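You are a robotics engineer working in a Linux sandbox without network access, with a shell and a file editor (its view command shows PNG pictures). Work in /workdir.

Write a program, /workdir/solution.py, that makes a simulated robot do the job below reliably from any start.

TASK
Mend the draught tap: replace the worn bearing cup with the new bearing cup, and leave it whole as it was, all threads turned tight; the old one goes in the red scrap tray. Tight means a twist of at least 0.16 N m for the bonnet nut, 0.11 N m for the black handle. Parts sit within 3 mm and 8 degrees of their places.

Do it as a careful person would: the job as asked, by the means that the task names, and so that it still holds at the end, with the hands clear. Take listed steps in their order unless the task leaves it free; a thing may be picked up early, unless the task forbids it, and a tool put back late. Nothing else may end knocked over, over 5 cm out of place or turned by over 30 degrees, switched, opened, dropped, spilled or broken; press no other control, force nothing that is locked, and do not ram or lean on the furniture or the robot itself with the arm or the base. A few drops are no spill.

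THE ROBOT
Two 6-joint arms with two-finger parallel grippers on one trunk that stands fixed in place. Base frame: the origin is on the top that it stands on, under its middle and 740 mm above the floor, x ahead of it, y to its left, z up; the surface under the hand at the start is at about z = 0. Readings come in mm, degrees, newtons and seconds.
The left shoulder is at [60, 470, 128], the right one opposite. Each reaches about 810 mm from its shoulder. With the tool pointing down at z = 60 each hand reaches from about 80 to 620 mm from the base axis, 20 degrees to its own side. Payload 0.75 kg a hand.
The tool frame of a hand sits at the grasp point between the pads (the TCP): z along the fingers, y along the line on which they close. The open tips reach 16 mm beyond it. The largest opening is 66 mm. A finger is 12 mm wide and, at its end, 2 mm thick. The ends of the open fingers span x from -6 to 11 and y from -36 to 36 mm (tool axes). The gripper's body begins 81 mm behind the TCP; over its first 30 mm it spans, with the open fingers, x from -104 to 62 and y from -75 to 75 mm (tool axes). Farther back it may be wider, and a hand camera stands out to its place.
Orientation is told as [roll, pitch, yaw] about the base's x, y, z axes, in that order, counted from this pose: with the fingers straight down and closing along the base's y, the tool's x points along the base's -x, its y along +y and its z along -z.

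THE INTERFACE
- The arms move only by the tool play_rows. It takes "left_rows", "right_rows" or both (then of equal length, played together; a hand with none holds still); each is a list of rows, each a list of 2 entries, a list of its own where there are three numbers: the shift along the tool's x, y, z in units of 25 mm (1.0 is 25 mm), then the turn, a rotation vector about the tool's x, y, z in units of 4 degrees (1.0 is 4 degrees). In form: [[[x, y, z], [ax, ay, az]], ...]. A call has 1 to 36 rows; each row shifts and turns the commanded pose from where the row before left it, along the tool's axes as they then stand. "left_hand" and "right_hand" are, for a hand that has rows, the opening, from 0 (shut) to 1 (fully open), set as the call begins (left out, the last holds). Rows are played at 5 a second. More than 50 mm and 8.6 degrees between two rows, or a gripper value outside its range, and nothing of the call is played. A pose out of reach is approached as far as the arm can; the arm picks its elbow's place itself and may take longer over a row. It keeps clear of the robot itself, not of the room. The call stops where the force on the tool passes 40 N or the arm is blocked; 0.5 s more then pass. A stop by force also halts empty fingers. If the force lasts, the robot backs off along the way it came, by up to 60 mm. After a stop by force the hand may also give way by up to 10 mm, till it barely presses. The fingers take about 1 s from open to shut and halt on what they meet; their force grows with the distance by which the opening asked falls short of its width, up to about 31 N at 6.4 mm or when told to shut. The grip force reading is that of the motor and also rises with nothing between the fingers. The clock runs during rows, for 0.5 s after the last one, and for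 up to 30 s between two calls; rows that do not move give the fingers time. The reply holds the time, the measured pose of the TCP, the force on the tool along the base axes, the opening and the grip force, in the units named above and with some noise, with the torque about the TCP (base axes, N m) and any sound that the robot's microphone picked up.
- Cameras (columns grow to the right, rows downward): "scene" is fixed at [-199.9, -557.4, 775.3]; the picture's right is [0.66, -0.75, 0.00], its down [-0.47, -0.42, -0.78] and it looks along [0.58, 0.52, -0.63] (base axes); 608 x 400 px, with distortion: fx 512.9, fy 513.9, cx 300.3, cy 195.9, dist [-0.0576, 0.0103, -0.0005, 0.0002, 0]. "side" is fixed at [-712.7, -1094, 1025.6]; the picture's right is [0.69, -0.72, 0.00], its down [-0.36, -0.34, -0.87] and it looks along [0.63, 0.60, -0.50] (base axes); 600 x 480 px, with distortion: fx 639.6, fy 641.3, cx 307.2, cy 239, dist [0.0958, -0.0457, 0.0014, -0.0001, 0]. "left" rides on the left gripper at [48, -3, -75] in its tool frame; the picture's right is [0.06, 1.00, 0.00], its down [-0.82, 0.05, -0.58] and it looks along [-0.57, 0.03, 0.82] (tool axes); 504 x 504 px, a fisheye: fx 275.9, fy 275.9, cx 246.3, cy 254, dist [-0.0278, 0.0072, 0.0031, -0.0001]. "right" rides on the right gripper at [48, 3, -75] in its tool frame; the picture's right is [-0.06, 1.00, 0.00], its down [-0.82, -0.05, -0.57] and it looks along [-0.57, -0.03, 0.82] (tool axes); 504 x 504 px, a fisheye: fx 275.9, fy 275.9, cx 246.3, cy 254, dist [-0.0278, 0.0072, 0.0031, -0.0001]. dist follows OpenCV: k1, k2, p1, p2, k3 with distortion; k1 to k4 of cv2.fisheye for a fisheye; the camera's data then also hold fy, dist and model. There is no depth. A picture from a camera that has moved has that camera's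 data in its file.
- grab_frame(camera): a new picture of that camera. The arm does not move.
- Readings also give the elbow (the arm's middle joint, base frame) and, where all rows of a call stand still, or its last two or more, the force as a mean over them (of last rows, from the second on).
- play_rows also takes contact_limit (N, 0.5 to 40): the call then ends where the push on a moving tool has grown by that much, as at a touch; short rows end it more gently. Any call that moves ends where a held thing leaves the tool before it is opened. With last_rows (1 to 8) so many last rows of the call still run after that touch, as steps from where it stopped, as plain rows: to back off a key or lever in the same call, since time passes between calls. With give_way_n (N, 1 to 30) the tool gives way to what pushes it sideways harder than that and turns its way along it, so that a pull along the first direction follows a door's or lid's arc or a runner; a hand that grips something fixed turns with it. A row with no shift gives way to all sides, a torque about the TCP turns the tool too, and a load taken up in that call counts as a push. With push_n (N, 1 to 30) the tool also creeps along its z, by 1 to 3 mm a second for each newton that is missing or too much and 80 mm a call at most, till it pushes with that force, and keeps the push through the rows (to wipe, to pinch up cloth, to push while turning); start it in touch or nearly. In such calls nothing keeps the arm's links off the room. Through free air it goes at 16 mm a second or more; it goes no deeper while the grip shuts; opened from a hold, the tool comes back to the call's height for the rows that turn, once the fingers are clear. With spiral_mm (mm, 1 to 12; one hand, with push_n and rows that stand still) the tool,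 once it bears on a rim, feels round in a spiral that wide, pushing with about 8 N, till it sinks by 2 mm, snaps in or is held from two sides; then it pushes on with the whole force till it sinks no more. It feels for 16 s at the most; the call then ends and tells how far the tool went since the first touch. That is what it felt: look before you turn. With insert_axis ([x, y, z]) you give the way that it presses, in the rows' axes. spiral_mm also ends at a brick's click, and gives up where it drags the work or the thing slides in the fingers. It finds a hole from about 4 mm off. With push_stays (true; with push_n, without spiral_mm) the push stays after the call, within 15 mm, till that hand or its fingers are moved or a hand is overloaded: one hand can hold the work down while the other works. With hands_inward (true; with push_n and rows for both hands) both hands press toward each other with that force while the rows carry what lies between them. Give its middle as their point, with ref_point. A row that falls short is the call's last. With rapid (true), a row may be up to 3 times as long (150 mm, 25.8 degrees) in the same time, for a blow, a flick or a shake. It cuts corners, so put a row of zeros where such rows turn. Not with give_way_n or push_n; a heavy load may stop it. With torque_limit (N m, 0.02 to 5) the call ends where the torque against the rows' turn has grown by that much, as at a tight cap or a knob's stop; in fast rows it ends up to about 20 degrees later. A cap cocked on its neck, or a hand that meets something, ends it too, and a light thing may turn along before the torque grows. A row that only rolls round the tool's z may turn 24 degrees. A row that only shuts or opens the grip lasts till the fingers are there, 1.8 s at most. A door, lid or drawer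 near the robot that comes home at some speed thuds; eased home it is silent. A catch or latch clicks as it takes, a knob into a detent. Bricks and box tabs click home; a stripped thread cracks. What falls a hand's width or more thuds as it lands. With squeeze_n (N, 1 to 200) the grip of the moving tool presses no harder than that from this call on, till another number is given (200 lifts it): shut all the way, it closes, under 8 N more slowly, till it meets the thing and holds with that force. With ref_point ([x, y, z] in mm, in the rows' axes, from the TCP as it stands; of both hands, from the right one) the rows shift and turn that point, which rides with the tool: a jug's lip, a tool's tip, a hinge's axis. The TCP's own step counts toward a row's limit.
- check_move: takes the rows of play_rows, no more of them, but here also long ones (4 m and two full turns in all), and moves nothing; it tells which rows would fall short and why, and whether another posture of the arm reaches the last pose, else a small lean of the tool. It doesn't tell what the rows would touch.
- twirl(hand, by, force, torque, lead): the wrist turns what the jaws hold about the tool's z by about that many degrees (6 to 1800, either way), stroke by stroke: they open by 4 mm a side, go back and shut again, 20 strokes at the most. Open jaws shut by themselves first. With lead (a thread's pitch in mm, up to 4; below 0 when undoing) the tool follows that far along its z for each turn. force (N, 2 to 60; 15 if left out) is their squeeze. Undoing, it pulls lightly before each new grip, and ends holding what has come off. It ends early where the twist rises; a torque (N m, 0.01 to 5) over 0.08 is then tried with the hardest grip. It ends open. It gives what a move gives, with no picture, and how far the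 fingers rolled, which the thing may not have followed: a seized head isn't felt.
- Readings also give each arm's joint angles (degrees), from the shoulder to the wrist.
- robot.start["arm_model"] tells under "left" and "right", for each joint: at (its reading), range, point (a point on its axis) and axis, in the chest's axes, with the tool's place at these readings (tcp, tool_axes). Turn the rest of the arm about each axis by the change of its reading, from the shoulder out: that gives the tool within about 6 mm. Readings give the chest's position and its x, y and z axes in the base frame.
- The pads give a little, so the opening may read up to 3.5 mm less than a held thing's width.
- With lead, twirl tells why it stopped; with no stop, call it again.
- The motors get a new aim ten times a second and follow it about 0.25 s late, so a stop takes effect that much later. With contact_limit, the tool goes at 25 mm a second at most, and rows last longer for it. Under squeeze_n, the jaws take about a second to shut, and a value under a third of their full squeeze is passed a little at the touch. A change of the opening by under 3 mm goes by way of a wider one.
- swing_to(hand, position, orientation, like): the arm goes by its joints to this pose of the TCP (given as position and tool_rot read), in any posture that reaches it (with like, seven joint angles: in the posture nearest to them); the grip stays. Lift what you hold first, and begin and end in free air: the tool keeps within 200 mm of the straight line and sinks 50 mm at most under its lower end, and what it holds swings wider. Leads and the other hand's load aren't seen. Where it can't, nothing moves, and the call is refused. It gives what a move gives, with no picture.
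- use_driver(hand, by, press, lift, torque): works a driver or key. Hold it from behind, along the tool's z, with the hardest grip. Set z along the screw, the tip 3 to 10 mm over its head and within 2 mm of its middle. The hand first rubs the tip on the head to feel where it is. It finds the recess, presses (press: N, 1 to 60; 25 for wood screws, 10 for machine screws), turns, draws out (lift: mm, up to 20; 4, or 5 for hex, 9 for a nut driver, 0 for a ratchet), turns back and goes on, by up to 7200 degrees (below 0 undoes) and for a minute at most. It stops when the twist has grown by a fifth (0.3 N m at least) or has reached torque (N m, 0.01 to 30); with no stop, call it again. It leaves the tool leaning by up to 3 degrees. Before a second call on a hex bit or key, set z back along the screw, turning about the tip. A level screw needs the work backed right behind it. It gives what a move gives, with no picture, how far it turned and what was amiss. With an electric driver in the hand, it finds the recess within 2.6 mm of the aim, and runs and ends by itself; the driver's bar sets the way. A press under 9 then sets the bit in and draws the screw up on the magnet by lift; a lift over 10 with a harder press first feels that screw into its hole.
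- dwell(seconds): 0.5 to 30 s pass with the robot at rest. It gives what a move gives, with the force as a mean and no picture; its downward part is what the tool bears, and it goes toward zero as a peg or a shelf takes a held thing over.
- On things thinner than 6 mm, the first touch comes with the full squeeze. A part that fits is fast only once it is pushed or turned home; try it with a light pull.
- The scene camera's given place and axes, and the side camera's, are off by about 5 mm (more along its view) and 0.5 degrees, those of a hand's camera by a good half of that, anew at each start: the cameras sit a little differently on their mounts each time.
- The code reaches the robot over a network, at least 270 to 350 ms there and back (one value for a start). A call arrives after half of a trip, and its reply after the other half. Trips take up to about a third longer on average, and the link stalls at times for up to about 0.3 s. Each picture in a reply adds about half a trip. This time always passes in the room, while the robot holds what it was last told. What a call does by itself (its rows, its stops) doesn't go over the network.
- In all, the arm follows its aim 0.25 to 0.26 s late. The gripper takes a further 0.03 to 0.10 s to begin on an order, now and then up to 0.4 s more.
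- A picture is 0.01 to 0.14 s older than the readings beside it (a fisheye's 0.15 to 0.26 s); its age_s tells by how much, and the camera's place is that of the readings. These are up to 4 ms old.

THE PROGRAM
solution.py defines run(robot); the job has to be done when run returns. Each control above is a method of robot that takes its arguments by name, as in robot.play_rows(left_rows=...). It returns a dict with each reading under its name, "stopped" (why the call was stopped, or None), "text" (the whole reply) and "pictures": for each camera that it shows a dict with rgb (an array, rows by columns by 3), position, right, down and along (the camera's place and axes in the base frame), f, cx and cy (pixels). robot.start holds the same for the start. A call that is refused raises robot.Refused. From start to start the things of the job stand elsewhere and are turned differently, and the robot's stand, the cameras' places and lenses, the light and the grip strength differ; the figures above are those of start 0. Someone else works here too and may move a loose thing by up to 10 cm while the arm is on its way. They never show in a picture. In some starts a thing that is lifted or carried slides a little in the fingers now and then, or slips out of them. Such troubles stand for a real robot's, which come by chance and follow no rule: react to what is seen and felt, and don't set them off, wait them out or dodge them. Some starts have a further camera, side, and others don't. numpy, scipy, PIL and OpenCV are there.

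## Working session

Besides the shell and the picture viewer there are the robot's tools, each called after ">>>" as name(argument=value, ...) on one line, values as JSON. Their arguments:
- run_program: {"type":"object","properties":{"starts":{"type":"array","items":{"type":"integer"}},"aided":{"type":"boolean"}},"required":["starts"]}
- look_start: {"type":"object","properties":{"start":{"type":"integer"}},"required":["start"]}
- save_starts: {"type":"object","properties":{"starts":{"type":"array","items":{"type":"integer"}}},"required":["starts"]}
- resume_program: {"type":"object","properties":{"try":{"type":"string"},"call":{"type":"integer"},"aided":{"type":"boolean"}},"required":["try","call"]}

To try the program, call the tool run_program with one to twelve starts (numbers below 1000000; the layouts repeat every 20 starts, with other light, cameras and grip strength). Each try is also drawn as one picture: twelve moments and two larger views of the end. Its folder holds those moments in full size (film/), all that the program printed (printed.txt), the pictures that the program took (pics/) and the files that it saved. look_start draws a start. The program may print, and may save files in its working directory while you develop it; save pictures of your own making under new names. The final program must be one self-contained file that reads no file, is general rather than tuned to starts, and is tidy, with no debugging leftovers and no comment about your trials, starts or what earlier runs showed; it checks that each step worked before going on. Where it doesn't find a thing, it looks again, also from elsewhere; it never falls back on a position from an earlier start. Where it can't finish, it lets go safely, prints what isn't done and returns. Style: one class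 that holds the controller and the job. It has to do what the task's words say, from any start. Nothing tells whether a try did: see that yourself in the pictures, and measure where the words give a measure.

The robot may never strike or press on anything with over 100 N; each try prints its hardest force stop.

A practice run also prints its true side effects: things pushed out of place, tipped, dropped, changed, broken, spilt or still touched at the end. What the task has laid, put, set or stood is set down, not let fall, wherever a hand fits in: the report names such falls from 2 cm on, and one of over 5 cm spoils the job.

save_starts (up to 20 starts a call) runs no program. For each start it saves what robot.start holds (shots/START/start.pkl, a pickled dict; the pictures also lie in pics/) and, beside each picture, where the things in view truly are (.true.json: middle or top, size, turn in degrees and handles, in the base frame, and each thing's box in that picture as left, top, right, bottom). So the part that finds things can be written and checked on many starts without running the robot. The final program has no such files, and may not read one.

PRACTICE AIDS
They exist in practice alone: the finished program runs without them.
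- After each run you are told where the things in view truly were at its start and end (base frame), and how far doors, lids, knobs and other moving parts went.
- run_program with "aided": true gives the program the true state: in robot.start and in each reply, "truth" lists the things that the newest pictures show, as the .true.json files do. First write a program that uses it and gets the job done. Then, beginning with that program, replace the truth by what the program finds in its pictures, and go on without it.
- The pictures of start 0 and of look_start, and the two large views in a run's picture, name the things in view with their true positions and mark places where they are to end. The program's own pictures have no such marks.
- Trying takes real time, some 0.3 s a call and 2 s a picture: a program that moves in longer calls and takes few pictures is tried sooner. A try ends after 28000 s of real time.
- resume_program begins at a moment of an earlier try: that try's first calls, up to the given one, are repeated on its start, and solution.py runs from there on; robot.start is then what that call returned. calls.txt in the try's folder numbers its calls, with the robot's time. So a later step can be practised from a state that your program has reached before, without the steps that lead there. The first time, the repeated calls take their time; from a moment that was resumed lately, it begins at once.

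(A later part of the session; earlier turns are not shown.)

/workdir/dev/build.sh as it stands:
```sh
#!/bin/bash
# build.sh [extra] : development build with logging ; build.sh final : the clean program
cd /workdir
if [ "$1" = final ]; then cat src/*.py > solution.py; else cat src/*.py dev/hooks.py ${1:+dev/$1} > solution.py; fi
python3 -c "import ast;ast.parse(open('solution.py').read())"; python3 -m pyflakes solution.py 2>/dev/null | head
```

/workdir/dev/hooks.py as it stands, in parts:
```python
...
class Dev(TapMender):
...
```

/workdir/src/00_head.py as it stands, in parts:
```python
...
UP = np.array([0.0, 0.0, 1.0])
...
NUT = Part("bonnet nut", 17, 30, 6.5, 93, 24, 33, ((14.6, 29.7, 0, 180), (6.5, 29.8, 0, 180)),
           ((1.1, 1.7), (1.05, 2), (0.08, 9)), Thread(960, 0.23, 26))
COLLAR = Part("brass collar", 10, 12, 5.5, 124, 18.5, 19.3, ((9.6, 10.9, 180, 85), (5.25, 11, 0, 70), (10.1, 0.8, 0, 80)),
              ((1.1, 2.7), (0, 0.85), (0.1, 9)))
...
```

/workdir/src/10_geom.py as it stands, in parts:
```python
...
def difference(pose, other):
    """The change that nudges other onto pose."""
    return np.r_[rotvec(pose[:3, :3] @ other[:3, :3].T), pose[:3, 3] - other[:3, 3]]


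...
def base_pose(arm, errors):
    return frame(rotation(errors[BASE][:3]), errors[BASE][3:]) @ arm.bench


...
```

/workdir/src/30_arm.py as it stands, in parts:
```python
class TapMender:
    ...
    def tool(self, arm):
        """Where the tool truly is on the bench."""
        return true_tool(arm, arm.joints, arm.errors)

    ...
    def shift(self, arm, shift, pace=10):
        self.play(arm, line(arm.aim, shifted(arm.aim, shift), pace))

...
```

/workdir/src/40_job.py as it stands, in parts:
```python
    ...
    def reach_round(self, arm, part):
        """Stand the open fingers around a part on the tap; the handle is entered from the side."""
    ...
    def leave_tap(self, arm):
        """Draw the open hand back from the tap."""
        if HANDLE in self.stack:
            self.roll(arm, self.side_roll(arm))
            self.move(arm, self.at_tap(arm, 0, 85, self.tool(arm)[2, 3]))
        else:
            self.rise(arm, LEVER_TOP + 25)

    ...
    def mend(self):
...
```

```bash
cd /workdir; cat dev/hooks.py; cat dev/sm.sh dev/lg.sh dev/ed.py dev/core.py; ls dev runs | head -150
```

```text
import pickle, time, os, traceback
np.set_printoptions(linewidth=200, suppress=True, precision=1)
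_fit_held, _confirm_part, _fit_upright = fit_held, confirm_part, fit_upright
DEV = None


def truth_foot(name):
    t = DEV.T.get(name)
    if t is None or DEV.origin is None: return None
    return np.r_[np.array(t['centre'][:2]) - DEV.origin, t['foot_top_z'][0]]


def fit_held(view, part, expected):
    hold, sup = _fit_held(view, part, expected)
    t = truth_foot(part.name) if part.name in view.truth else None
    print(f'    held {part.name} sup {sup:.2f} exp', expected[:3, 3], 'fit', hold[:3, 3], 'tilt %.1f' % np.degrees(difference(hold, expected)[1]), '' if t is None else f'true {apply(np.linalg.inv(view.tool), t)} tilt {DEV.T[part.name]["tilt"]}')
    return hold, sup


def confirm_part(view, part, guesses):
    foot = _confirm_part(view, part, guesses)
    print(f'    find {part.name} near', guesses[0], '->', foot, 'true', truth_foot(part.name) if part.name in view.truth else '')
    return foot


def fit_upright(view, part, foot, reach, rise=0.3):
    f, sup = _fit_upright(view, part, foot, reach, rise)
    if part is LEVER or foot[2] > 50:
        t = DEV.T.get('ball lever' if part is LEVER else part.name, {})
        print(f'    fit {part.name}', f, 'sup %.2f' % sup, t.get('centre'), t.get('tilt'), t.get('yaw'))
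    return f, sup


class Dev(TapMender):
    ncall = 0; t = 0; origin = None; depth = 0

    def __init__(self, robot):
        global DEV
        DEV = self; self.T = {}; self.stackname = []
        TapMender.__init__(self, robot)
        for t in robot.start.get('truth', []):
            if t['name'] in ('black handle', 'bonnet nut'): self.origin = np.array(t['centre'][:2])

    def call(self, control, **a):
        r = TapMender.call(self, control, **a)
        self.ncall += 1; self.last = r
        if 'truth' in r: self.T.update({t['name']: t for t in r['truth']})
        if control != 'grab_frame':
            self.t = r['t']
            extra = [l for l in r['text'].split('\n') if not l.startswith(('left', 'right', 'chest', 't:', 'stops so far'))]
            if r['stopped'] or 'push_n' in a or any(l.strip() for l in extra):
                print(f'  ! [{self.ncall} t={r["t"]}]', {k: v for k, v in a.items() if 'rows' not in k}, ' '.join(extra)[:300])
                if r['stopped']:
                    for arm in self.arms:
                        if arm.name + '_rows' in a: print('    at', self.tool(arm)[:3, 3], 'open', arm.opening, 'ff', r[arm.name + '_finger_force'], 'F', r[arm.name + '_force'], 'T', r[arm.name + '_torque'], arm.part and self.T.get(arm.part.name))
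        return r

    def picture(self, arm):
        view = TapMender.picture(self, arm)
        view.raw = self.last['pictures'][arm.name]; view.truth = {t['name']: t for t in self.last.get('truth', [])}
        view.name = f'v{self.ncall:03d}_{arm.name[0]}_' + (self.stackname[-1] if self.stackname else '')
        cv2.imwrite(view.name + '.png', view.raw['rgb'][:, :, ::-1])
        self.dump(arm, view)
        return view

    def dump(self, arm, view):
        pickle.dump(dict(pic={k: v for k, v in view.raw.items() if k != 'rgb'}, pose=view.pose, tool=getattr(view, 'tool', None), joints=view.joints, hand=arm.name,
                         opening=arm.opening, errors=arm.errors, bench=arm.bench, truth=list(view.truth.values()), origin=self.origin,
                         part=arm.part and arm.part.name, hold=arm.hold, places={p.name: f for p, f in self.places.items()}), open(view.name + '.pkl', 'wb'))

    def look(self, arm):
        view = TapMender.look(self, arm)
        self.dump(arm, view)
        if self.stackname[-1:] == ['study']: print(view.fit and (view.fit.support, round(float(np.linalg.norm(view.fit.change[3:])), 1)), end=' ')
        return view

    def chart(self, view):
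        TapMender.chart(self, view)
        im = np.dstack([np.clip(self.from_paper, 0, 255), np.clip(self.from_things * 2, 0, 255), 255 * (self.table_votes == 0)]).astype(np.uint8)
        cv2.imwrite('chart.png', cv2.resize(im[::-1, ::-1], None, fx=3, fy=3, interpolation=0))

    def roll(self, arm, degrees, pitch=0.0, pace=23.9, rest=0):
        TapMender.roll(self, arm, degrees, pitch, pace, rest)
        if rest: print(f'{degrees:.0f}:{100 * arm.twist:.0f}'.replace('-12:', ''), end=' '); self.turned -= degrees
        elif pitch: print('    stroke', self.tool(arm)[:3, 3], 'Tz', arm.twist, 'open', arm.opening)

    def lower_to(self, arm, pose, *a, **k):
        n = self.ncall
        o = TapMender.lower_to(self, arm, pose, *a, **k)
        print(f'    lower n={self.ncall - n}', pose[:3, 3], 'miss', difference(pose, self.tool(arm)) * [57, 57, 57, 1, 1, 1], 'droop', arm.droop[3:], 'drag', arm.drag[3:], 'lean %.1f' % lean_of(pose))
        return o

    def feel_down(self, arm, most):
        n = self.ncall; z = self.foot(arm)
        ok = TapMender.feel_down(self, arm, most)
        print(f'    feel n={self.ncall - n}', z, '->', self.foot(arm), 'F', self.last[arm.name + '_force'])
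        return ok

    def feel_round(self, arm, pose, height):
        n = self.ncall; z = self.foot(arm)
        try: TapMender.feel_round(self, arm, pose, height)
        finally: print(f'    round n={self.ncall - n}', z, '->', self.foot(arm) if arm.part else None, 'F', self.last.get(arm.name + '_force'))

    def tighten(self, arm, run):
        self.turned = 0
        try: TapMender.tighten(self, arm, run)
        finally: print('\n    TURNED', round(self.turned), 'at', self.tool(arm)[:3, 3], [(k, self.T[k]['foot_top_z'][0], self.T[k]['yaw'], self.T[k]['tilt']) for k in (arm.part and arm.part.name, 'ball lever') if k in self.T])

    def grip(self, arm, part, foot, view=None):
        p0 = self.tool(arm)[:3, 3]
        try: TapMender.grip(self, arm, part, foot, view)
        finally:
            if self.stackname[-1] != 'regrip': print(f'    grip {part.name} open', arm.opening, 'force', self.last[arm.name + '_finger_force'], 'hold', arm.hold[:3, 3] if arm.part else None, 'crept', self.tool(arm)[:3, 3] - p0)


def traced(name, loud):
    f = getattr(Dev, name)
    def g(self, *a, **k):
        if loud: print(f'{"  " * (loud - 1)}{name} [{self.ncall} t={self.t:.0f}]', *[getattr(x, 'name', x) for x in a if not callable(x)])
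        self.stackname.append(name)
        try: return f(self, *a, **k)
        finally: self.stackname.pop()
    g.__name__ = name
    setattr(Dev, name, g)


for _n, _l in dict(orient=1, study=1, strip=1, scrap=1, refit=1, straighten=1, take_off=2, put_aside=2, pick_up=2, close_in=2, thread_on=2, tighten=2, start_thread=0, find_lever=0,
                   set_down=2, regrip=0, check_hold=0, reach_round=0, seek_tray=0, recover=1, give_up=1).items():
    if hasattr(TapMender, _n): traced(_n, _l)


def run(robot):
    s = Dev(robot)
    try:
        try: s.mend()
        except (Mishap, Unfinished, robot.Refused) as e:
            print(traceback.format_exc()); s.give_up(e)
    except Exception: print(traceback.format_exc())
    print('\n' * 40 + ' ' * 2500 + 'end', s.ncall, s.t, 'cpu %.0f' % time.process_time())
#!/bin/bash
# short summary of runs
for d in /workdir/runs/$1*; do echo "== $(basename $d)"; grep -h -A1 '^  ! ' $d/printed.txt | grep -v '^--' | cut -c1-250 | head -${2:-12}; grep -h 'Trying\|Giving\|Not done\|TURNED\|Error\|round n=[1-9]\|-> None\|fit black\|end [0-9]' $d/printed.txt | sed 's/  */ /g; s/\[ /[/g' | cut -c1-200; done
#!/bin/bash
# lg.sh dir [from] : condensed log
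sed -n "/${2:-.}/,\$p" /workdir/runs/$1/printed.txt | grep -v '^  ! .*} stops so far[^a-z]*the hardest at [0-9]* N *$' | sed 's/  */ /g; s/\[ /[/g; s/-12 //g; s/\] \[0\./ ./g' | cut -c1-${3:-260}
import glob
def rep(old,new,count=1):
    hits=[f for f in sorted(glob.glob('/workdir/src/*.py')) if old in open(f).read()]
    assert len(hits)==1,(hits,old)
    s=open(hits[0]).read(); assert count==0 or s.count(old)==count,(s.count(old),old)
    open(hits[0],'w').write(s.replace(old,new))
def redef(name,new,indent=''):
    """replace a whole def (with its body) by new text"""
    import re
    pat=re.compile(r'^'+indent+r'def '+name+r'\(.*?(?=^\n*'+indent+r'(?:def |class |# ---)|^\n*def |\Z)',re.S|re.M)
    hits=[f for f in sorted(glob.glob('/workdir/src/*.py')) if pat.search(open(f).read())]
    assert len(hits)==1,(hits,name)
    s=open(hits[0]).read(); m=pat.search(s)
    open(hits[0],'w').write(s[:m.start()]+(new.strip('\n')+'\n' if new.strip() else '')+(s[m.end():] if new.strip() else s[m.end():].lstrip('\n')))
def meth(name,new): redef(name,new,'    ')
import glob,pickle,json,os
for f in sorted(glob.glob('/workdir/src/[0-2]*.py')): exec(compile(open(f).read(),f,'exec'))
np.set_printoptions(linewidth=200,suppress=True,precision=2)
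def rpy(v): return Rotation.from_euler('xyz',v,degrees=True).as_matrix()@FINGERS_DOWN
def hview(arm,st,pic):
    h=arm.name; v0=make_view(st['pictures'][h]); off=(v0.pose@np.linalg.inv(arm.camera))[:3,3]-st[h+'_position']
    v=make_view(pic); T=v.pose@np.linalg.inv(arm.camera); T[:3,3]-=off; v.joints=inverse(arm,T,arm.joints); v.rgb=pic['rgb']; return v
def save(f,rgb): cv2.imwrite(f,np.ascontiguousarray(rgb[:,:,::-1]))
def truth(S):
    d={}
    for f in glob.glob(f'/workdir/shots/{S}/pics/*.true.json'):
        for t in json.load(open(f))['things']: d[t['name']]=t
    return d
def lv(f):
    """load a dev view"""
    f=f if f.startswith('/') else '/workdir/runs/'+f
    f=f[:-4] if f.endswith(('.png','.pkl')) else f
    d=pickle.load(open(f+'.pkl','rb')); rgb=cv2.imread(f+'.png')[:,:,::-1]
    v=make_view(dict(d['pic'],rgb=rgb)); v.pose=d['pose']; v.tool=d['tool']; v.rgb=rgb; v.opening=d['opening']; v.name=f.split('/')[-2].replace('_start','s')+'/'+f.split('/')[-1]
    v.truth={t['name']:t for t in (d['truth'] or [])}; v.d=d
    return v
def overlay(v,centre,half,curves=(),pts=(),size=500,gamma=0.7):
    c=np.round(centre).astype(int); S=size/(2*half)
    M=np.array([[S,0,-(c[0]-half)*S],[0,S,-(c[1]-half)*S]],float)
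    im=cv2.warpAffine((255*(v.rgb/255.)**gamma).astype(np.uint8),M,(size,size),flags=cv2.INTER_CUBIC)
    for cv_ in curves:
        p=(cv_-(c-half))*S
        for q in p: cv2.circle(im,tuple(np.round(q).astype(int).tolist()),1,(0,255,255),-1)
    for ps in pts:
        for q in (ps-(c-half))*S: cv2.circle(im,tuple(np.round(q).astype(int).tolist()),1,(255,0,255),-1)
    im=np.ascontiguousarray(im[::-1,::-1]); cv2.putText(im,v.name,(3,14),0,0.5,(255,255,0),1); return im
def sheet(ims,cols=3,f='/workdir/dev/a.png'):
    ims=list(ims)
    while len(ims)%cols: ims.append(ims[0]*0)
    save(f,np.vstack([np.hstack(ims[i:i+cols]) for i in range(0,len(ims),cols)]))
PARTS={p.name:p for p in (NEW_CUP,WORN_CUP,WASHER,NUT,COLLAR,HANDLE)}
def tfoot(v,name):
    t=v.truth.get(name)
    return None if t is None else np.r_[np.array(t['centre'][:2])-v.d['origin'],t['foot_top_z'][0]]
def views(pat): return [lv(f) for f in sorted(glob.glob('/workdir/runs/'+pat+'.pkl'))]
dev:
X1.pkl
a.png
b.png
ba1.py
base.py
build.sh
cal0.pkl
cal1.py
cal2.py
cal5.pkl
core.py
e1.py
e2.py
ed.py
f1.py
f2.py
f3.py
g1.py
hooks.py
kin.py
lay.py
lg.sh
mos.py
o1.py
q1.py
q10.py
q11.py
q12.py
q13.py
q14.py
q15.py
q16.py
q17.py
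q2.py
q3.py
q4.py
q5.py
q6.py
q7.py
q8.py
q9.py
scenes.png
sm.sh
src_old
t1.py
t2.py
t3.py
vis.py
x1.py
x2.py

runs:
002_start0
003_start0
004_start0
004_start5
005_start0
006_start0
007_start0
008_start0
009_start0
010_start0
011_start0
012_start0
013_start0
014_start0
015_start0
016_start0
017_start0
018_start0
019_start0
019_start5
020_start0
020_start5
021_start0
021_start5
022_start1
022_start11
023_start12
023_start13
023_start15
023_start6
```

```bash
cd /workdir; python3 - <<'E'
s=open('dev/hooks.py').read()
s=s.replace("DEV = None\n","DEV = None\n_log = open('log.txt', 'w', buffering=1)\n_print = print\ndef print(*a, **k):\n    _print(*a, **k, file=_log)\n    if a and str(a[0]).startswith(('Trying', 'Giving', 'Not done', 'Traceback')): _print(*a)\n",1)
s=s.replace("print('\\n' * 40 + ' ' * 2500 + 'end', s.ncall","print('end', s.ncall")
open('dev/hooks.py','w').write(s)
E
sed -i 's/printed.txt/log.txt/g' dev/sm.sh dev/lg.sh; for d in runs/0*; do cp $d/printed.txt $d/log.txt; done; dev/build.sh; ls runs/023_start12 | head -20; nproc; df -h /workdir | tail -1; du -sh runs
```

```text
calls.txt
chart.png
film
film.png
log.txt
pics
printed.txt
solution.py
v003_l_orient.pkl
v003_l_orient.png
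v005_l_orient.pkl
v005_l_orient.png
v007_l_orient.pkl
v007_l_orient.png
v010_r_orient.pkl
v010_r_orient.png
v012_r_orient.pkl
v012_r_orient.png
v014_r_orient.pkl
v014_r_orient.png
2
/dev/vda        252G  2.3G   79G   3% /
745M	runs
```

>>> run_program(starts=[13,2,3,4], aided=true)

```text
start 13: the program ran to its end; ended at 930 s after 427 calls; force stops 0; side effects: tap collar on the floor; picture: runs/024_start13/film.png
truly, at the start (base frame, mm): new bearing cup middle [308.0, 131.0, 9.0], turned 32.0 degrees; brass collar middle [345.0, 20.0, 130.0], turned -90.0 degrees; bonnet nut middle [345.0, 20.0, 109.0], turned -90.0 degrees; black handle middle [345.0, 20.0, 174.0], turned -90.0 degrees; tap scrap top [344.0, -223.0, 4.0], turned -14.0 degrees; red scrap tray middle [344.0, -223.0, 14.0], turned -14.0 degrees; peg board middle [345.0, 270.0, 16.0], turned -90.0 degrees; leaflet middle [628.0, -177.0, 133.0], turned -92.0 degrees
truly, at the end (base frame, mm): ball lever middle [345.0, 20.0, 111.0], turned -90.0 degrees; new bearing cup middle [345.0, 20.0, 103.0], turned 108.0 degrees; brass collar middle [-246.0, 78.0, -729.0], turned 0.0 degrees; bonnet nut middle [345.0, 20.0, 109.0], turned -42.0 degrees; black handle middle [235.0, 123.0, 38.0], turned -41.0 degrees; worn bearing cup middle [348.0, -226.0, 13.0], turned 29.0 degrees; tap scrap top [344.0, -223.0, 4.0], turned -14.0 degrees; peg board middle [345.0, 270.0, 16.0], turned -90.0 degrees; red scrap tray middle [344.0, -223.0, 14.0], turned -14.0 degrees
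Trying again: the brass collar left the fingers.
Traceback (most recent call last):
  File "solution.py", line 1591, in run
    try: s.mend()
         ~~~~~~^^
  File "solution.py", line 1427, in mend
    self.attempt(*self.steps[0])
    ~~~~~~~~~~~~^^^^^^^^^^^^^^^^
  File "solution.py", line 1414, in attempt
    return step(part)
  File "solution.py", line 1577, in g
    try: return f(self, *a, **k)
                ~^^^^^^^^^^^^^^^
  File "solution.py", line 1351, in refit
    taker = self.pick_up(part)
  File "solution.py", line 1577, in g
    try: return f(self, *a, **k)
                ~^^^^^^^^^^^^^^^
  File "solution.py", line 1140, in pick_up
    raise Unfinished(f"the {part.name} was not found")
<run_path>.Unfinished: the brass collar was not found

Giving up: the brass collar was not found.
Not done: refit the brass collar, refit the black handle, straighten the black handle

start 2: the program ran to its end; ended at 1123 s after 511 calls; force stops 0; side effects: none; picture: runs/024_start2/film.png
truly, at the start (base frame, mm): new bearing cup middle [393.0, -75.0, 9.0], turned 140.0 degrees; brass collar middle [345.0, 70.0, 130.0], turned -90.0 degrees; bonnet nut middle [345.0, 70.0, 109.0], turned -90.0 degrees; black handle middle [345.0, 70.0, 174.0], turned -90.0 degrees; tap scrap top [247.0, -130.0, 4.0], turned 34.0 degrees; red scrap tray middle [247.0, -130.0, 14.0], turned 34.0 degrees; peg board middle [345.0, 320.0, 16.0], turned -90.0 degrees; leaflet middle [605.0, -188.0, 133.0], turned -108.0 degrees
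truly, at the end (base frame, mm): new bearing cup middle [345.0, 70.0, 103.0], turned -152.0 degrees; brass collar middle [345.0, 70.0, 130.0], turned -90.0 degrees; bonnet nut middle [345.0, 70.0, 109.0], turned -37.0 degrees; black handle middle [345.0, 70.0, 174.0], turned -87.0 degrees; worn bearing cup middle [250.0, -139.0, 13.0], turned -72.0 degrees; tap scrap top [248.0, -131.0, 4.0], turned 34.0 degrees; peg board middle [345.0, 320.0, 16.0], turned -90.0 degrees; red scrap tray middle [248.0, -131.0, 14.0], turned 34.0 degrees

start 3: the program ran to its end; ended at 999 s after 464 calls; force stops 0; side effects: none; picture: runs/024_start3/film.png
truly, at the start (base frame, mm): new bearing cup middle [310.0, -230.0, 9.0], turned -139.0 degrees; brass collar middle [345.0, -30.0, 130.0], turned -90.0 degrees; bonnet nut middle [345.0, -30.0, 109.0], turned -90.0 degrees; black handle middle [345.0, -30.0, 174.0], turned -90.0 degrees; tap scrap top [355.0, -320.0, 4.0], turned -90.0 degrees; red scrap tray middle [355.0, -320.0, 14.0], turned -90.0 degrees; leaflet middle [519.0, -348.0, 133.0], turned -91.0 degrees; peg board middle [345.0, 220.0, 16.0], turned -90.0 degrees
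truly, at the end (base frame, mm): new bearing cup middle [345.0, -30.0, 104.0], turned -153.0 degrees; brass collar middle [345.0, -31.0, 131.0], turned -90.0 degrees; bonnet nut middle [345.0, -30.0, 109.0], turned 36.0 degrees; black handle middle [345.0, -31.0, 174.0], turned -29.0 degrees; worn bearing cup middle [358.0, -317.0, 13.0], turned -150.0 degrees; tap scrap top [355.0, -320.0, 4.0], turned -90.0 degrees; red scrap tray middle [355.0, -320.0, 14.0], turned -90.0 degrees; leaflet middle [519.0, -348.0, 133.0], turned -91.0 degrees; peg board middle [345.0, 220.0, 16.0], turned -90.0 degrees

start 4: the program ran to its end; ended at 1135 s after 514 calls; force stops 0; side effects: none; picture: runs/024_start4/film.png
truly, at the start (base frame, mm): new bearing cup middle [333.0, -218.0, 9.0], turned -79.0 degrees; brass collar middle [345.0, 70.0, 130.0], turned -90.0 degrees; bonnet nut middle [345.0, 70.0, 109.0], turned -90.0 degrees; black handle middle [345.0, 70.0, 174.0], turned -90.0 degrees; tap scrap top [375.0, -56.0, 4.0], turned -84.0 degrees; red scrap tray middle [375.0, -56.0, 14.0], turned -84.0 degrees; peg board middle [345.0, 320.0, 16.0], turned -90.0 degrees; leaflet middle [603.0, -216.0, 133.0], turned -99.0 degrees
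truly, at the end (base frame, mm): new bearing cup middle [345.0, 70.0, 103.0], turned -129.0 degrees; brass collar middle [345.0, 70.0, 130.0], turned -106.0 degrees; bonnet nut middle [345.0, 70.0, 109.0], turned -56.0 degrees; black handle middle [345.0, 70.0, 174.0], turned -95.0 degrees; worn bearing cup middle [375.0, -57.0, 13.0], turned -61.0 degrees; tap scrap top [374.0, -55.0, 4.0], turned -84.0 degrees; peg board middle [345.0, 320.0, 16.0], turned -90.0 degrees; leaflet middle [603.0, -216.0, 133.0], turned -99.0 degrees
```

```bash
cd /workdir; dev/sm.sh 024; dev/lg.sh 024_start13 'refit.*brass collar' | head -50
```

```text
== 024_start13
  ! [84 t=194.9] {} heard: thud, thud, thud stopped in row 13 (left hand): the held thing left the tool; the commanded pose is now the measured one
    at [-52.9   7.  262.7] open 0.0 ff 25.9 F [-4.0, 6.5, -3.4] T [0.07, -0.01, 0.05] {'name': 'brass collar', 'centre': [116.0, 88.0, 12.0], 'size': [20.0, 20.0, 12.0], 'yaw': -170.0, 'tilt': 90, 'foot_top_z': [-2.0, 26.0]}
  ! [86 t=197.4] {} heard: thud, thud
    lower n=7 [  0.   -2.  142.5] miss [-0.7 -0.2 -0.1 -0.4  0.6  4.2] droop [-4.8  1.5  5.8] drag [-2.5 -1.1  0.2] lean 0.0
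Trying again: the brass collar left the fingers.
 TURNED 1096 at [-0.7 0.3 112.2] [('bonnet nut', 93.0, -42.0, 0), ('ball lever', 72.0, -90.0, 0)]
Giving up: the brass collar was not found.
Not done: refit the brass collar, refit the black handle, straighten the black handle
end 427 930.2 cpu 83
== 024_start2
 round n=2 [0. -0.2 100.2] -> [0. 0.4 96.2] F [-1.9, 2.2, -0.9]
 round n=2 [0.2 -2.7 123.8] -> [-0. 1.1 114.2] F [-1.3, 1.7, -1.8]
 round n=2 [1.1 -3.3 103. ] -> [0.2 0.8 99.3] F [-0.8, 1.4, -0.6]
 TURNED 1084 at [-0.6 -0.1 115.2] [('bonnet nut', 93.0, -37.0, 0), ('ball lever', 72.0, -90.0, 0)]
 TURNED 1460 at [-0.3 0.4 180.2] [('black handle', 136.0, -87.0, 0), ('ball lever', 72.0, -90.0, 0)]
 fit black handle [-0.1 -0.2 136.8] sup 0.75 [345.0, 70.0, 174.0] 0 -87.0
end 511 1122.4 cpu 81
== 024_start3
 TURNED 1076 at [0.1 -0.2 116.1] [('bonnet nut', 94.0, 36.0, 0), ('ball lever', 72.0, -90.0, 0)]
 TURNED 1472 at [0.4 -0. 187.6] [('black handle', 136.0, -29.0, 1), ('ball lever', 72.0, -90.0, 0)]
 fit black handle [-0.1 -1.4 136.5] sup 0.83 [345.0, -31.0, 174.0] 1 -29.0
end 464 998.5 cpu 73
== 024_start4
 round n=2 [-0.3 -1.8 151. ] -> [-0.6 -0.8 144.4] F [2.1, -2.0, 1.2]
 TURNED 1096 at [-2.1 -0.1 114.6] [('bonnet nut', 93.0, -56.0, 0), ('ball lever', 72.0, -90.0, 0)]
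 TURNED 1468 at [-0.5 -0.2 180.9] [('black handle', 136.0, -95.0, 0), ('ball lever', 72.0, -95.0, 0)]
 fit black handle [0. 0.1 136.6] sup 0.67 [345.0, 70.0, 174.0] 0 -95.0
end 514 1134.5 cpu 85
refit [387 t=834] brass collar
 fit lever [0.2 -0.1 0. ] sup 0.62 [345.0, 20.0, 111.0] 0 -90.0
 fit lever [-0.2 0.5 -0.2] sup 0.83 [345.0, 20.0, 111.0] 0 -90.0
 fit lever [0.3 0.1 0. ] sup 0.69 [345.0, 20.0, 111.0] 0 -90.0
 pick_up [395 t=849] brass collar
Traceback (most recent call last):
 File "solution.py", line 1591, in run
 try: s.mend()
 ~~~~~~^^
 File "solution.py", line 1427, in mend
 self.attempt(*self.steps[0])
 ~~~~~~~~~~~~^^^^^^^^^^^^^^^^
 File "solution.py", line 1414, in attempt
 return step(part)
 File "solution.py", line 1577, in g
 try: return f(self, *a, **k)
 ~^^^^^^^^^^^^^^^
 File "solution.py", line 1351, in refit
 taker = self.pick_up(part)
 File "solution.py", line 1577, in g
 try: return f(self, *a, **k)
 ~^^^^^^^^^^^^^^^
 File "solution.py", line 1140, in pick_up
 raise Unfinished(f"the {part.name} was not found")
<run_path>.Unfinished: the brass collar was not found

give_up [424 t=916] the brass collar was not found
Giving up: the brass collar was not found.
Not done: refit the brass collar, refit the black handle, straighten the black handle
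end 427 930.2 cpu 83
```

View /workdir/runs/024_start13/film.png

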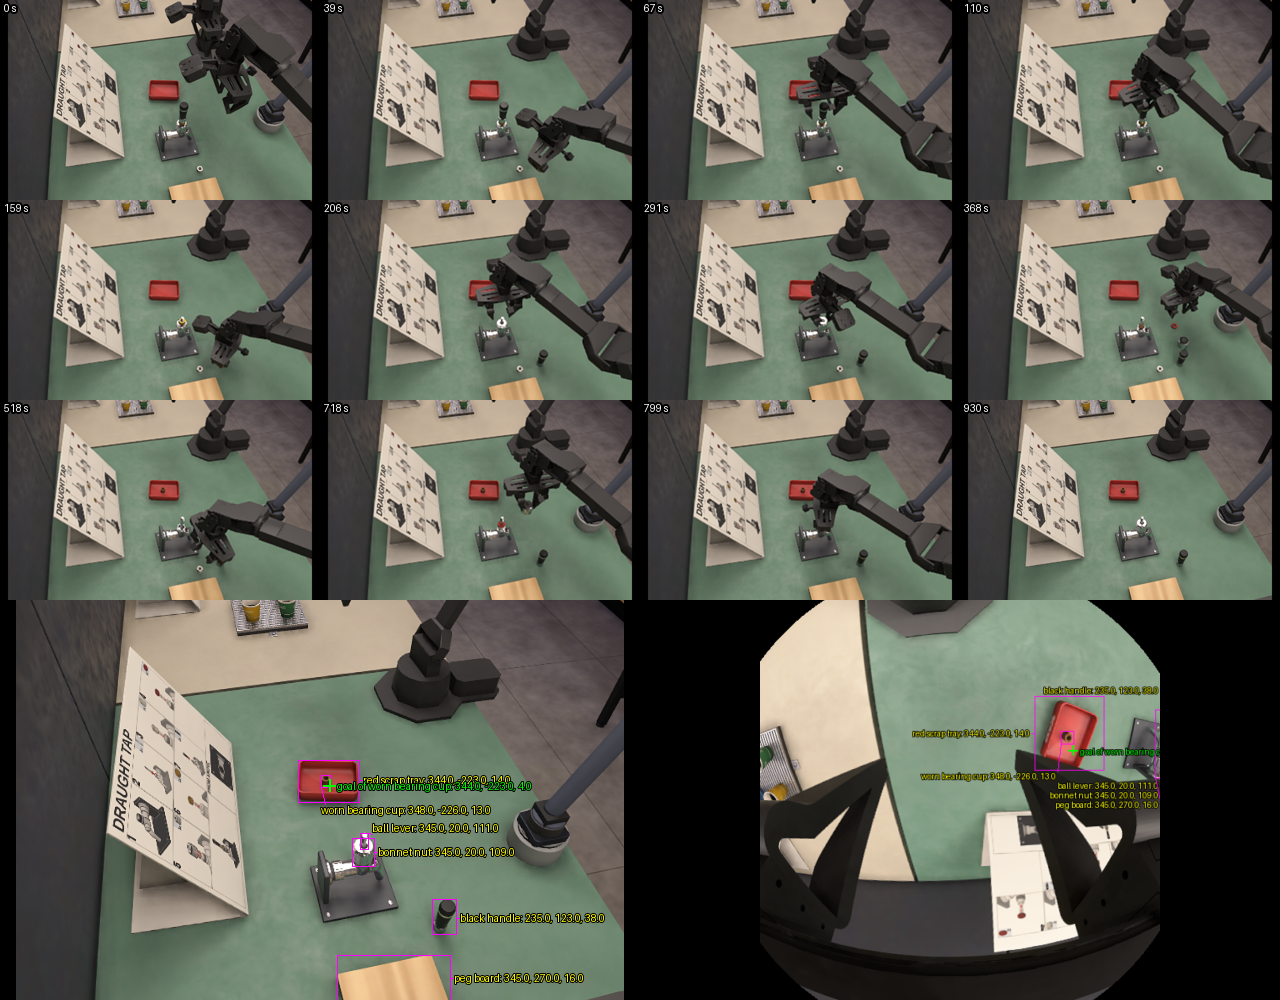

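```bash
cd /workdir; dev/lg.sh 024_start13 'strip.*brass collar' | head -22; sed -n '76,90p' runs/024_start13/calls.txt | cut -c1-250; ls runs/024_start13 | grep 'v0[78]'; dev/lg.sh 023_start12 'refit.*brass collar' | head -30
```

```text
strip [72 t=161] brass collar
 take_off [72 t=161] brass collar
 lower n=7 [0. -2. 142.5] miss [0.5 0.2 -0.1 -0.4 0.3 -8.1] droop [-1. 0. 4.9] drag [-0. -2.8 1.3] lean 0.0
 grip brass collar open 19.5 force 32.7 hold [3.5 -0. 26.6] crept [0.5 -0.9 0.1]
 put_aside [83 t=191] left
 ! [84 t=194.9] {} heard: thud, thud, thud stopped in row 13 (left hand): the held thing left the tool; the commanded pose is now the measured one
 at [-52.9 7. 262.7] open 0.0 ff 25.9 F [-4.0, 6.5, -3.4] T [0.07, -0.01, 0.05] {'name': 'brass collar', 'centre': [116.0, 88.0, 12.0], 'size': [20.0, 20.0, 12.0], 'yaw': -170.0, 'tilt': 90, 'foot_top_z': [-2.0, 26.0]}
Trying again: the brass collar left the fingers.
recover [84 t=195] brass collar
 ! [86 t=197.4] {} heard: thud, thud
 lower n=7 [0. -2. 142.5] miss [-0.7 -0.2 -0.1 -0.4 0.6 4.2] droop [-4.8 1.5 5.8] drag [-2.5 -1.1 0.2] lean 0.0
strip [98 t=227] brass collar
strip [98 t=227] bonnet nut
 take_off [98 t=227] bonnet nut
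 lower n=7 [0. 0. 117.] miss [0.1 0.1 -0. 0.5 1. -0.5] droop [-4.6 1. 3. ] drag [-1.7 0.1 3.1] lean 0.0
 grip bonnet nut open 32.8 force 33.0 hold [-1.3 0. 24.3] crept [-0. 2.1 -0.2]
 stroke [-0.4 0.8 116.7] Tz -0.1 open 33.0
 stroke [-0.4 0.3 119.3] Tz -0.08 open 33.3
 stroke [-0.6 1.2 121.9] Tz -0.09 open 33.4
 stroke [-0.8 0.4 122.6] Tz -0.07 open 33.1
 put_aside [126 t=293] left
 held bonnet nut sup 0.76 exp [-1.3 0. 24.3] fit [0.5 0. 22.7] tilt 0.7 true [0.6 -0.9 23.1] tilt 1
76 175.1 s play_rows
77 179.1 s play_rows
78 183.2 s play_rows
79 184.8 s play_rows
80 185.9 s play_rows
81 186.9 s play_rows
82 188.4 s play_rows
83 190.7 s play_rows
84 194.9 s play_rows
85 196.3 s play_rows
86 197.4 s play_rows
87 201.3 s play_rows
88 201.6 s grab_frame
89 206.2 s play_rows
90 210.2 s play_rows
v072_l_set_down.pkl
v072_l_set_down.png
v074_l_reach_round.pkl
v074_l_reach_round.png
v088_l_reach_round.pkl
v088_l_reach_round.png
refit [339 t=718] brass collar
 fit lever [-0.3 -0.3 -0. ] sup 0.81 [245.0, -30.0, 111.0] 0 -90.0
 fit lever [0.3 0.2 -0. ] sup 0.76 [245.0, -30.0, 111.0] 0 -90.0
 fit lever [-1. -1.2 0.2] sup 0.74 [245.0, -30.0, 111.0] 0 -90.0
 pick_up [347 t=732] brass collar
 close_in [347 t=732] brass collar [-199.6 -173.7 -0.1] None
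 find brass collar near [-199.6 -173.7 -0.1] -> [-199.1 -173.4 -0. ] true [-198. -172. 0.]
 lower n=5 [-197.4 -172.4 18.5] miss [-0.3 -0.1 0.1 1. -1. -1.3] droop [-5.5 -1.2 4.5] drag [0.4 -2.6 -2.2] lean 0.0
 find brass collar near [-199.1 -173.4 -0. ] -> [-199.3 -173.5 0.3] true [-198. -172. 0.]
 grip brass collar open 19.4 force 32.8 hold [1.5 -0. 18.4] crept [-0.2 -0.9 -0.8]
Trying again: the brass collar left the fingers.
recover [357 t=756] brass collar
refit [359 t=759] brass collar
 fit lever [-0.3 0.5 -0. ] sup 0.74 [245.0, -30.0, 111.0] 0 -90.0
 fit lever [0.2 0.2 0. ] sup 0.79 [245.0, -30.0, 111.0] 0 -90.0
 fit lever [-1. -0.9 0.2] sup 0.62 [245.0, -30.0, 111.0] 0 -90.0
 pick_up [367 t=773] brass collar
 close_in [367 t=773] brass collar [-199.3 -173.5 0.3] None
 find brass collar near [-199.3 -173.5 0.3] -> [-219.9 -125.8 -0.1] true [-219. -125. 0.]
 find brass collar near [-219.9 -125.8 -0.1] -> [-220.1 -124.2 0.1] true [-219. -125. 0.]
 lower n=4 [-220.7 -126.2 18.6] miss [-0.2 0.1 -0.3 0.3 0. -0.4] droop [-5.5 0.1 4.7] drag [1.3 -4.4 -3.6] lean 0.0
 find brass collar near [-220.1 -124.2 0.1] -> [-219.6 -124.3 -0.3] true [-219. -125. 0.]
 grip brass collar open 19.2 force 32.7 hold [2.3 0. 18.6] crept [0.1 -0.3 -0.5]
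 held brass collar sup 0.85 exp [2.3 0. 18.6] fit [2.1 -0.3 19.2] tilt 1.7 true [2.1 0.7 18.3] tilt 180
 thread_on [380 t=804] right [-0.3 0.2 0. ]
 held brass collar sup 0.77 exp [2.1 -0.3 19.2] fit [1.9 -0.2 19.7] tilt -0.5 true [2.2 -0.2 18.6] tilt 178
 lower n=5 [-0.4 1.8 171.7] miss [-0.1 0.1 -0.2 -2.1 0.1 -4.1] droop [-2.3 -3.7 8.2] drag [0.2 0.5 -0.3] lean 1.1
 round n=0 [2. -0.1 143.1] -> [2. -0.1 143.1] F [1.5, 3.2, 1.5]
 feel n=7 [1.8 -0.8 131.7] -> [1.4 -0.5 123.6] F [-0.3, -1.6, 2.7]
 round n=0 [1.4 -0.5 123.6] -> [1.4 -0.5 123.6] F [-0.3, -1.6, 2.7]
```

```bash
cd /workdir; for d in runs/02[1-4]*; do echo -n "$(basename $d): "; grep -h '^    lower' $d/log.txt | python3 -c "
import sys,re
for l in sys.stdin:
    n=re.search(r'n=(\d+)',l).group(1); m=re.search(r'miss \[(.*?)\]',l).group(1).split()
    print(f'{n}:{float(m[5]):+.1f}',end=' ')
print()"; done; cat dev/x2.py | head -40
```

```text
021_start0: 4:-0.4 5:-2.3 4:-0.3 5:-3.7 4:-3.2 5:-1.6 4:+1.9 5:-1.5 4:-0.8 
021_start5: 4:-1.0 6:-2.4 4:-0.3 5:-4.0 4:-0.0 5:-2.5 4:-0.5 5:-1.8 4:-0.1 4:+0.5 4:+0.3 7:-1.1 4:-0.7 4:-0.2 6:-2.8 4:-0.8 4:-0.4 5:-0.2 5:-1.2 5:-0.1 5:-0.9 7:-2.2 5:-1.6 4:-1.2 5:+0.5 7:-0.8 5:-0.8 6:+0.2 5:-0.4 4:-0.8 7:+0.2 
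022_start1: 4:-0.8 4:+0.6 4:+0.1 5:-2.7 4:+0.3 5:-2.2 4:+0.7 5:-2.6 4:-0.8 6:-1.4 4:-0.4 4:-1.5 4:+1.8 4:+3.9 7:-1.3 5:+0.2 7:-0.3 5:+0.3 5:-0.4 4:-1.4 7:+0.9 6:+0.4 7:-1.8 5:-1.6 7:+2.6 
022_start11: 4:-1.1 7:+2.2 4:-1.1 5:-3.6 4:-1.6 6:-3.4 4:-0.3 5:+1.5 4:+0.3 5:-1.6 5:-3.9 5:+0.1 7:-1.5 6:-2.0 6:+0.7 7:+3.2 4:-1.5 7:-4.5 4:-0.7 5:-1.0 5:+0.8 7:-6.1 5:-0.8 7:+1.6 
023_start12: 4:-0.7 5:-3.1 4:-0.5 5:-0.5 4:-0.8 4:-1.0 4:+0.2 5:-4.6 4:-0.8 5:+0.1 7:-0.3 5:-0.1 6:-4.3 5:+0.5 7:-3.1 5:-1.3 4:-0.4 5:-4.1 5:-0.8 7:-2.3 
023_start13: 
023_start15: 4:-1.1 5:-1.1 4:-0.8 5:-2.5 4:+3.2 4:-2.4 4:-0.6 5:-2.5 4:-1.4 5:-1.3 6:+2.6 5:-0.8 7:-1.4 5:-3.2 4:-3.0 5:+1.5 6:+1.5 5:-0.5 4:-0.7 7:+0.0 4:-2.2 4:+0.2 7:+0.7 
023_start6: 4:-1.5 5:-1.7 4:-0.7 6:-4.2 4:-0.6 5:-1.9 4:-0.0 5:-1.4 4:-1.9 4:-0.0 4:+1.1 6:-0.0 4:-0.1 4:+0.1 6:+1.4 5:-1.4 4:-0.3 7:-1.2 4:-1.5 6:-1.6 5:-0.4 7:+0.5 5:-0.9 7:+0.2 
024_start13: 4:-1.4 7:-8.1 7:+4.2 7:-0.5 4:-2.8 4:-1.8 4:-0.9 4:+4.2 4:-4.3 4:+0.7 4:+1.2 5:+0.9 7:-4.7 5:-1.8 4:-1.0 7:+6.8 7:-0.5 7:+1.4 
024_start2: 4:-0.4 5:-0.7 4:-1.5 4:-3.6 4:-0.9 5:+0.5 4:-0.1 4:-0.6 5:-1.6 5:-1.6 4:+0.6 4:-2.8 4:-0.2 7:-1.6 6:-2.6 7:-2.2 4:-1.4 6:-0.3 5:-2.1 7:-0.5 5:-1.1 7:-0.2 
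024_start3: 4:-0.9 5:-0.3 4:-2.0 6:-1.3 4:-0.2 6:-3.6 4:-1.1 7:+0.2 4:-1.4 5:-1.3 7:+2.7 5:-1.2 7:-1.5 5:-2.7 4:+1.3 7:-2.5 5:-1.7 7:+2.5 5:-1.1 7:-2.9 
024_start4: 4:-0.7 5:-0.5 4:-0.7 5:-2.5 4:-0.3 6:-1.7 4:-2.9 4:-0.8 4:+3.4 5:-1.0 4:-0.8 7:+2.2 7:-0.3 6:-3.3 7:-1.3 5:+0.8 5:+0.9 7:-1.5 5:-0.9 7:-3.5 5:-0.8 7:+1.1 


def tpos(s, name): return np.array(s.T[name]['centre']) - [345, 70, 0]

def fetch(s, arm, name, z, op):
    p = tpos(s, name)
    s.move(arm, upright([0, 0, 190], 0), upright([p[0], p[1], 190], 0), upright([p[0], p[1], z + 60], 0), opening=op); s.look(arm, 'above')
    p = tpos(s, name)
    s.lower_to(arm, upright([p[0], p[1], z], 0)); s.look(arm, 'around'); zz = s.tool(arm)[2, 3]
    s.play(arm, [arm.aim], opening=0); s.show(arm, 'shut')
    s.move(arm, upright([p[0], p[1], 150 + zz + 25], 0), upright([-20, 0, 150 + zz + 25], 0)); s.look(arm, 'held'); print(s.T[name], s.tool(arm)[:3, 3])
    return zz

def put(s, arm, name, foot, seat):
    s.lower_to(arm, upright([0, 0, 150 + foot + 2], 0))
    r = shift(s, arm, [0, 0, seat - 150 - 14], pace=4, contact_limit=6); s.show(arm, 'down'); s.look(arm, 'down'); print(s.T[name], 'foot', s.tool(arm)[2, 3] - foot)



def yaw(P): return np.degrees(np.arctan2(-P[1, 0], -P[0, 0]))
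def probe(s, arm, name, step, n, look=2):
    for k in range(n):
        roll(s, arm, step)
        r = s.play(arm, [arm.aim] * 2)
        o = ''
        if k % look == look - 1: s.call('grab_frame', camera=arm.name); o = s.T[name]['yaw']
        print(f'aim {yaw(arm.aim):.1f} read {yaw(arm.read):.1f} Tz', r[arm.name + '_torque'][2], 'op', arm.opening, o, [l for l in r['text'].split('\n') if 'sound' in l or 'heard' in l])



def run_down(s, arm, name, op, first=False):
    for st in range(8):
        if st or not first:
            s.play(arm, [arm.aim], opening=op)
            roll(s, arm, 165 - np.degrees(arm.joints[5]))
            s.play(arm, [arm.aim], opening=0)
        n = 165 + np.degrees(arm.joints[5])
        r = roll(s, arm, -n, rise=-1.5 * n / 360, rate=12, torque_limit=0.08); s.show(arm, 'roll')
        s.call('grab_frame', camera=arm.name); print(s.T[name])
        if r['stopped']: break
```

```bash
cd /workdir; python3 - <<'E'
s=open('dev/hooks.py').read()
s=s.replace("        if control != 'grab_frame':\n            self.t = r['t']\n","""        if control != 'grab_frame':
            self.t = r['t']
            for arm in self.arms:
                if arm.name + '_rows' in a:
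                    R = base_pose(arm, arm.errors)[:3, :3]; d = difference(arm.aim, arm.read)
                    _trace.write(f'{self.ncall} {"/".join(self.stackname[-2:])} {arm.name[0]} n={len(a[arm.name + "_rows"])} tool {self.tool(arm)[:3, 3]} aim-read {R @ d[3:]} rot {np.degrees(R @ d[:3])} op {arm.opening} F {r[arm.name + "_force"]} q {np.degrees(arm.joints)}\\n')
""",1)
s=s.replace("_print = print\n","_print = print\n_trace = open('trace.txt', 'w', buffering=1)\n",1)
s=s.replace("regrip=0,","regrip=0, lower_to=0, settle_at=0, travel=0, rise=0, feel_down=0, feel_round=0,")
s=s.replace("(self.stackname[-1] if self.stackname else '')","([n for n in self.stackname if n not in ('lower_to', 'settle_at')] or [''])[-1]")
open('dev/hooks.py','w').write(s)
E
cat > dev/y1.py <<'E'


def run(robot):
    s = Dev(robot)
    try:
        s.steps = s.steps[:2]
        s.mend()
        arm = s.work
        s.reach_round(arm, NUT)
        s.leave_tap(arm)
        s.reach_round(arm, COLLAR)
        s.leave_tap(arm)
        s.reach_round(arm, COLLAR)
        for k in range(8): s.shift(arm, 3 * UP)
        for k in range(8): s.shift(arm, -3 * UP)
        for k in range(8): s.shift(arm, 3 * UP)
        s.leave_tap(arm)
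    except Exception: print(traceback.format_exc())
E
dev/build.sh y1.py
```

```text
(no output)
```

>>> run_program(starts=[13,11], aided=true)

```text
start 13: the program ran to its end; ended at 292 s after 144 calls; force stops 0; side effects: none; picture: runs/025_start13/film.png
truly, at the start (base frame, mm): new bearing cup middle [308.0, 131.0, 9.0], turned 32.0 degrees; brass collar middle [345.0, 20.0, 130.0], turned -90.0 degrees; bonnet nut middle [345.0, 20.0, 109.0], turned -90.0 degrees; black handle middle [345.0, 20.0, 174.0], turned -90.0 degrees; tap scrap top [344.0, -223.0, 4.0], turned -14.0 degrees; red scrap tray middle [344.0, -223.0, 14.0], turned -14.0 degrees; peg board middle [345.0, 270.0, 16.0], turned -90.0 degrees; leaflet middle [628.0, -177.0, 133.0], turned -92.0 degrees
truly, at the end (base frame, mm): ball lever middle [345.0, 20.0, 111.0], turned -87.0 degrees; new bearing cup middle [308.0, 131.0, 9.0], turned 32.0 degrees; brass collar middle [202.0, 59.0, 6.0], turned 60.0 degrees; bonnet nut middle [345.0, 20.0, 109.0], turned -90.0 degrees; black handle middle [236.0, 122.0, 38.0], turned -43.0 degrees; tap scrap top [344.0, -223.0, 4.0], turned -14.0 degrees; red scrap tray middle [344.0, -223.0, 14.0], turned -14.0 degrees; peg board middle [345.0, 270.0, 16.0], turned -90.0 degrees; leaflet middle [628.0, -177.0, 133.0], turned -92.0 degrees

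start 11: the program ran to its end; ended at 301 s after 148 calls; force stops 0; side effects: none; picture: runs/025_start11/film.png
truly, at the start (base frame, mm): new bearing cup middle [377.0, -157.0, 9.0], turned -31.0 degrees; brass collar middle [345.0, 20.0, 130.0], turned -90.0 degrees; bonnet nut middle [345.0, 20.0, 109.0], turned -90.0 degrees; black handle middle [345.0, 20.0, 174.0], turned -90.0 degrees; tap scrap top [221.0, -40.0, 4.0], turned -38.0 degrees; red scrap tray middle [221.0, -40.0, 14.0], turned -38.0 degrees; peg board middle [345.0, 270.0, 16.0], turned -90.0 degrees; leaflet middle [574.0, -218.0, 133.0], turned -95.0 degrees
truly, at the end (base frame, mm): ball lever middle [345.0, 20.0, 111.0], turned -85.0 degrees; new bearing cup middle [377.0, -157.0, 9.0], turned -31.0 degrees; brass collar middle [213.0, 201.0, 6.0], turned -43.0 degrees; bonnet nut middle [345.0, 20.0, 109.0], turned -90.0 degrees; black handle middle [220.0, 131.0, 38.0], turned -58.0 degrees; tap scrap top [221.0, -40.0, 4.0], turned -38.0 degrees; red scrap tray middle [221.0, -40.0, 14.0], turned -38.0 degrees; peg board middle [345.0, 270.0, 16.0], turned -90.0 degrees; leaflet middle [574.0, -218.0, 133.0], turned -95.0 degrees
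```

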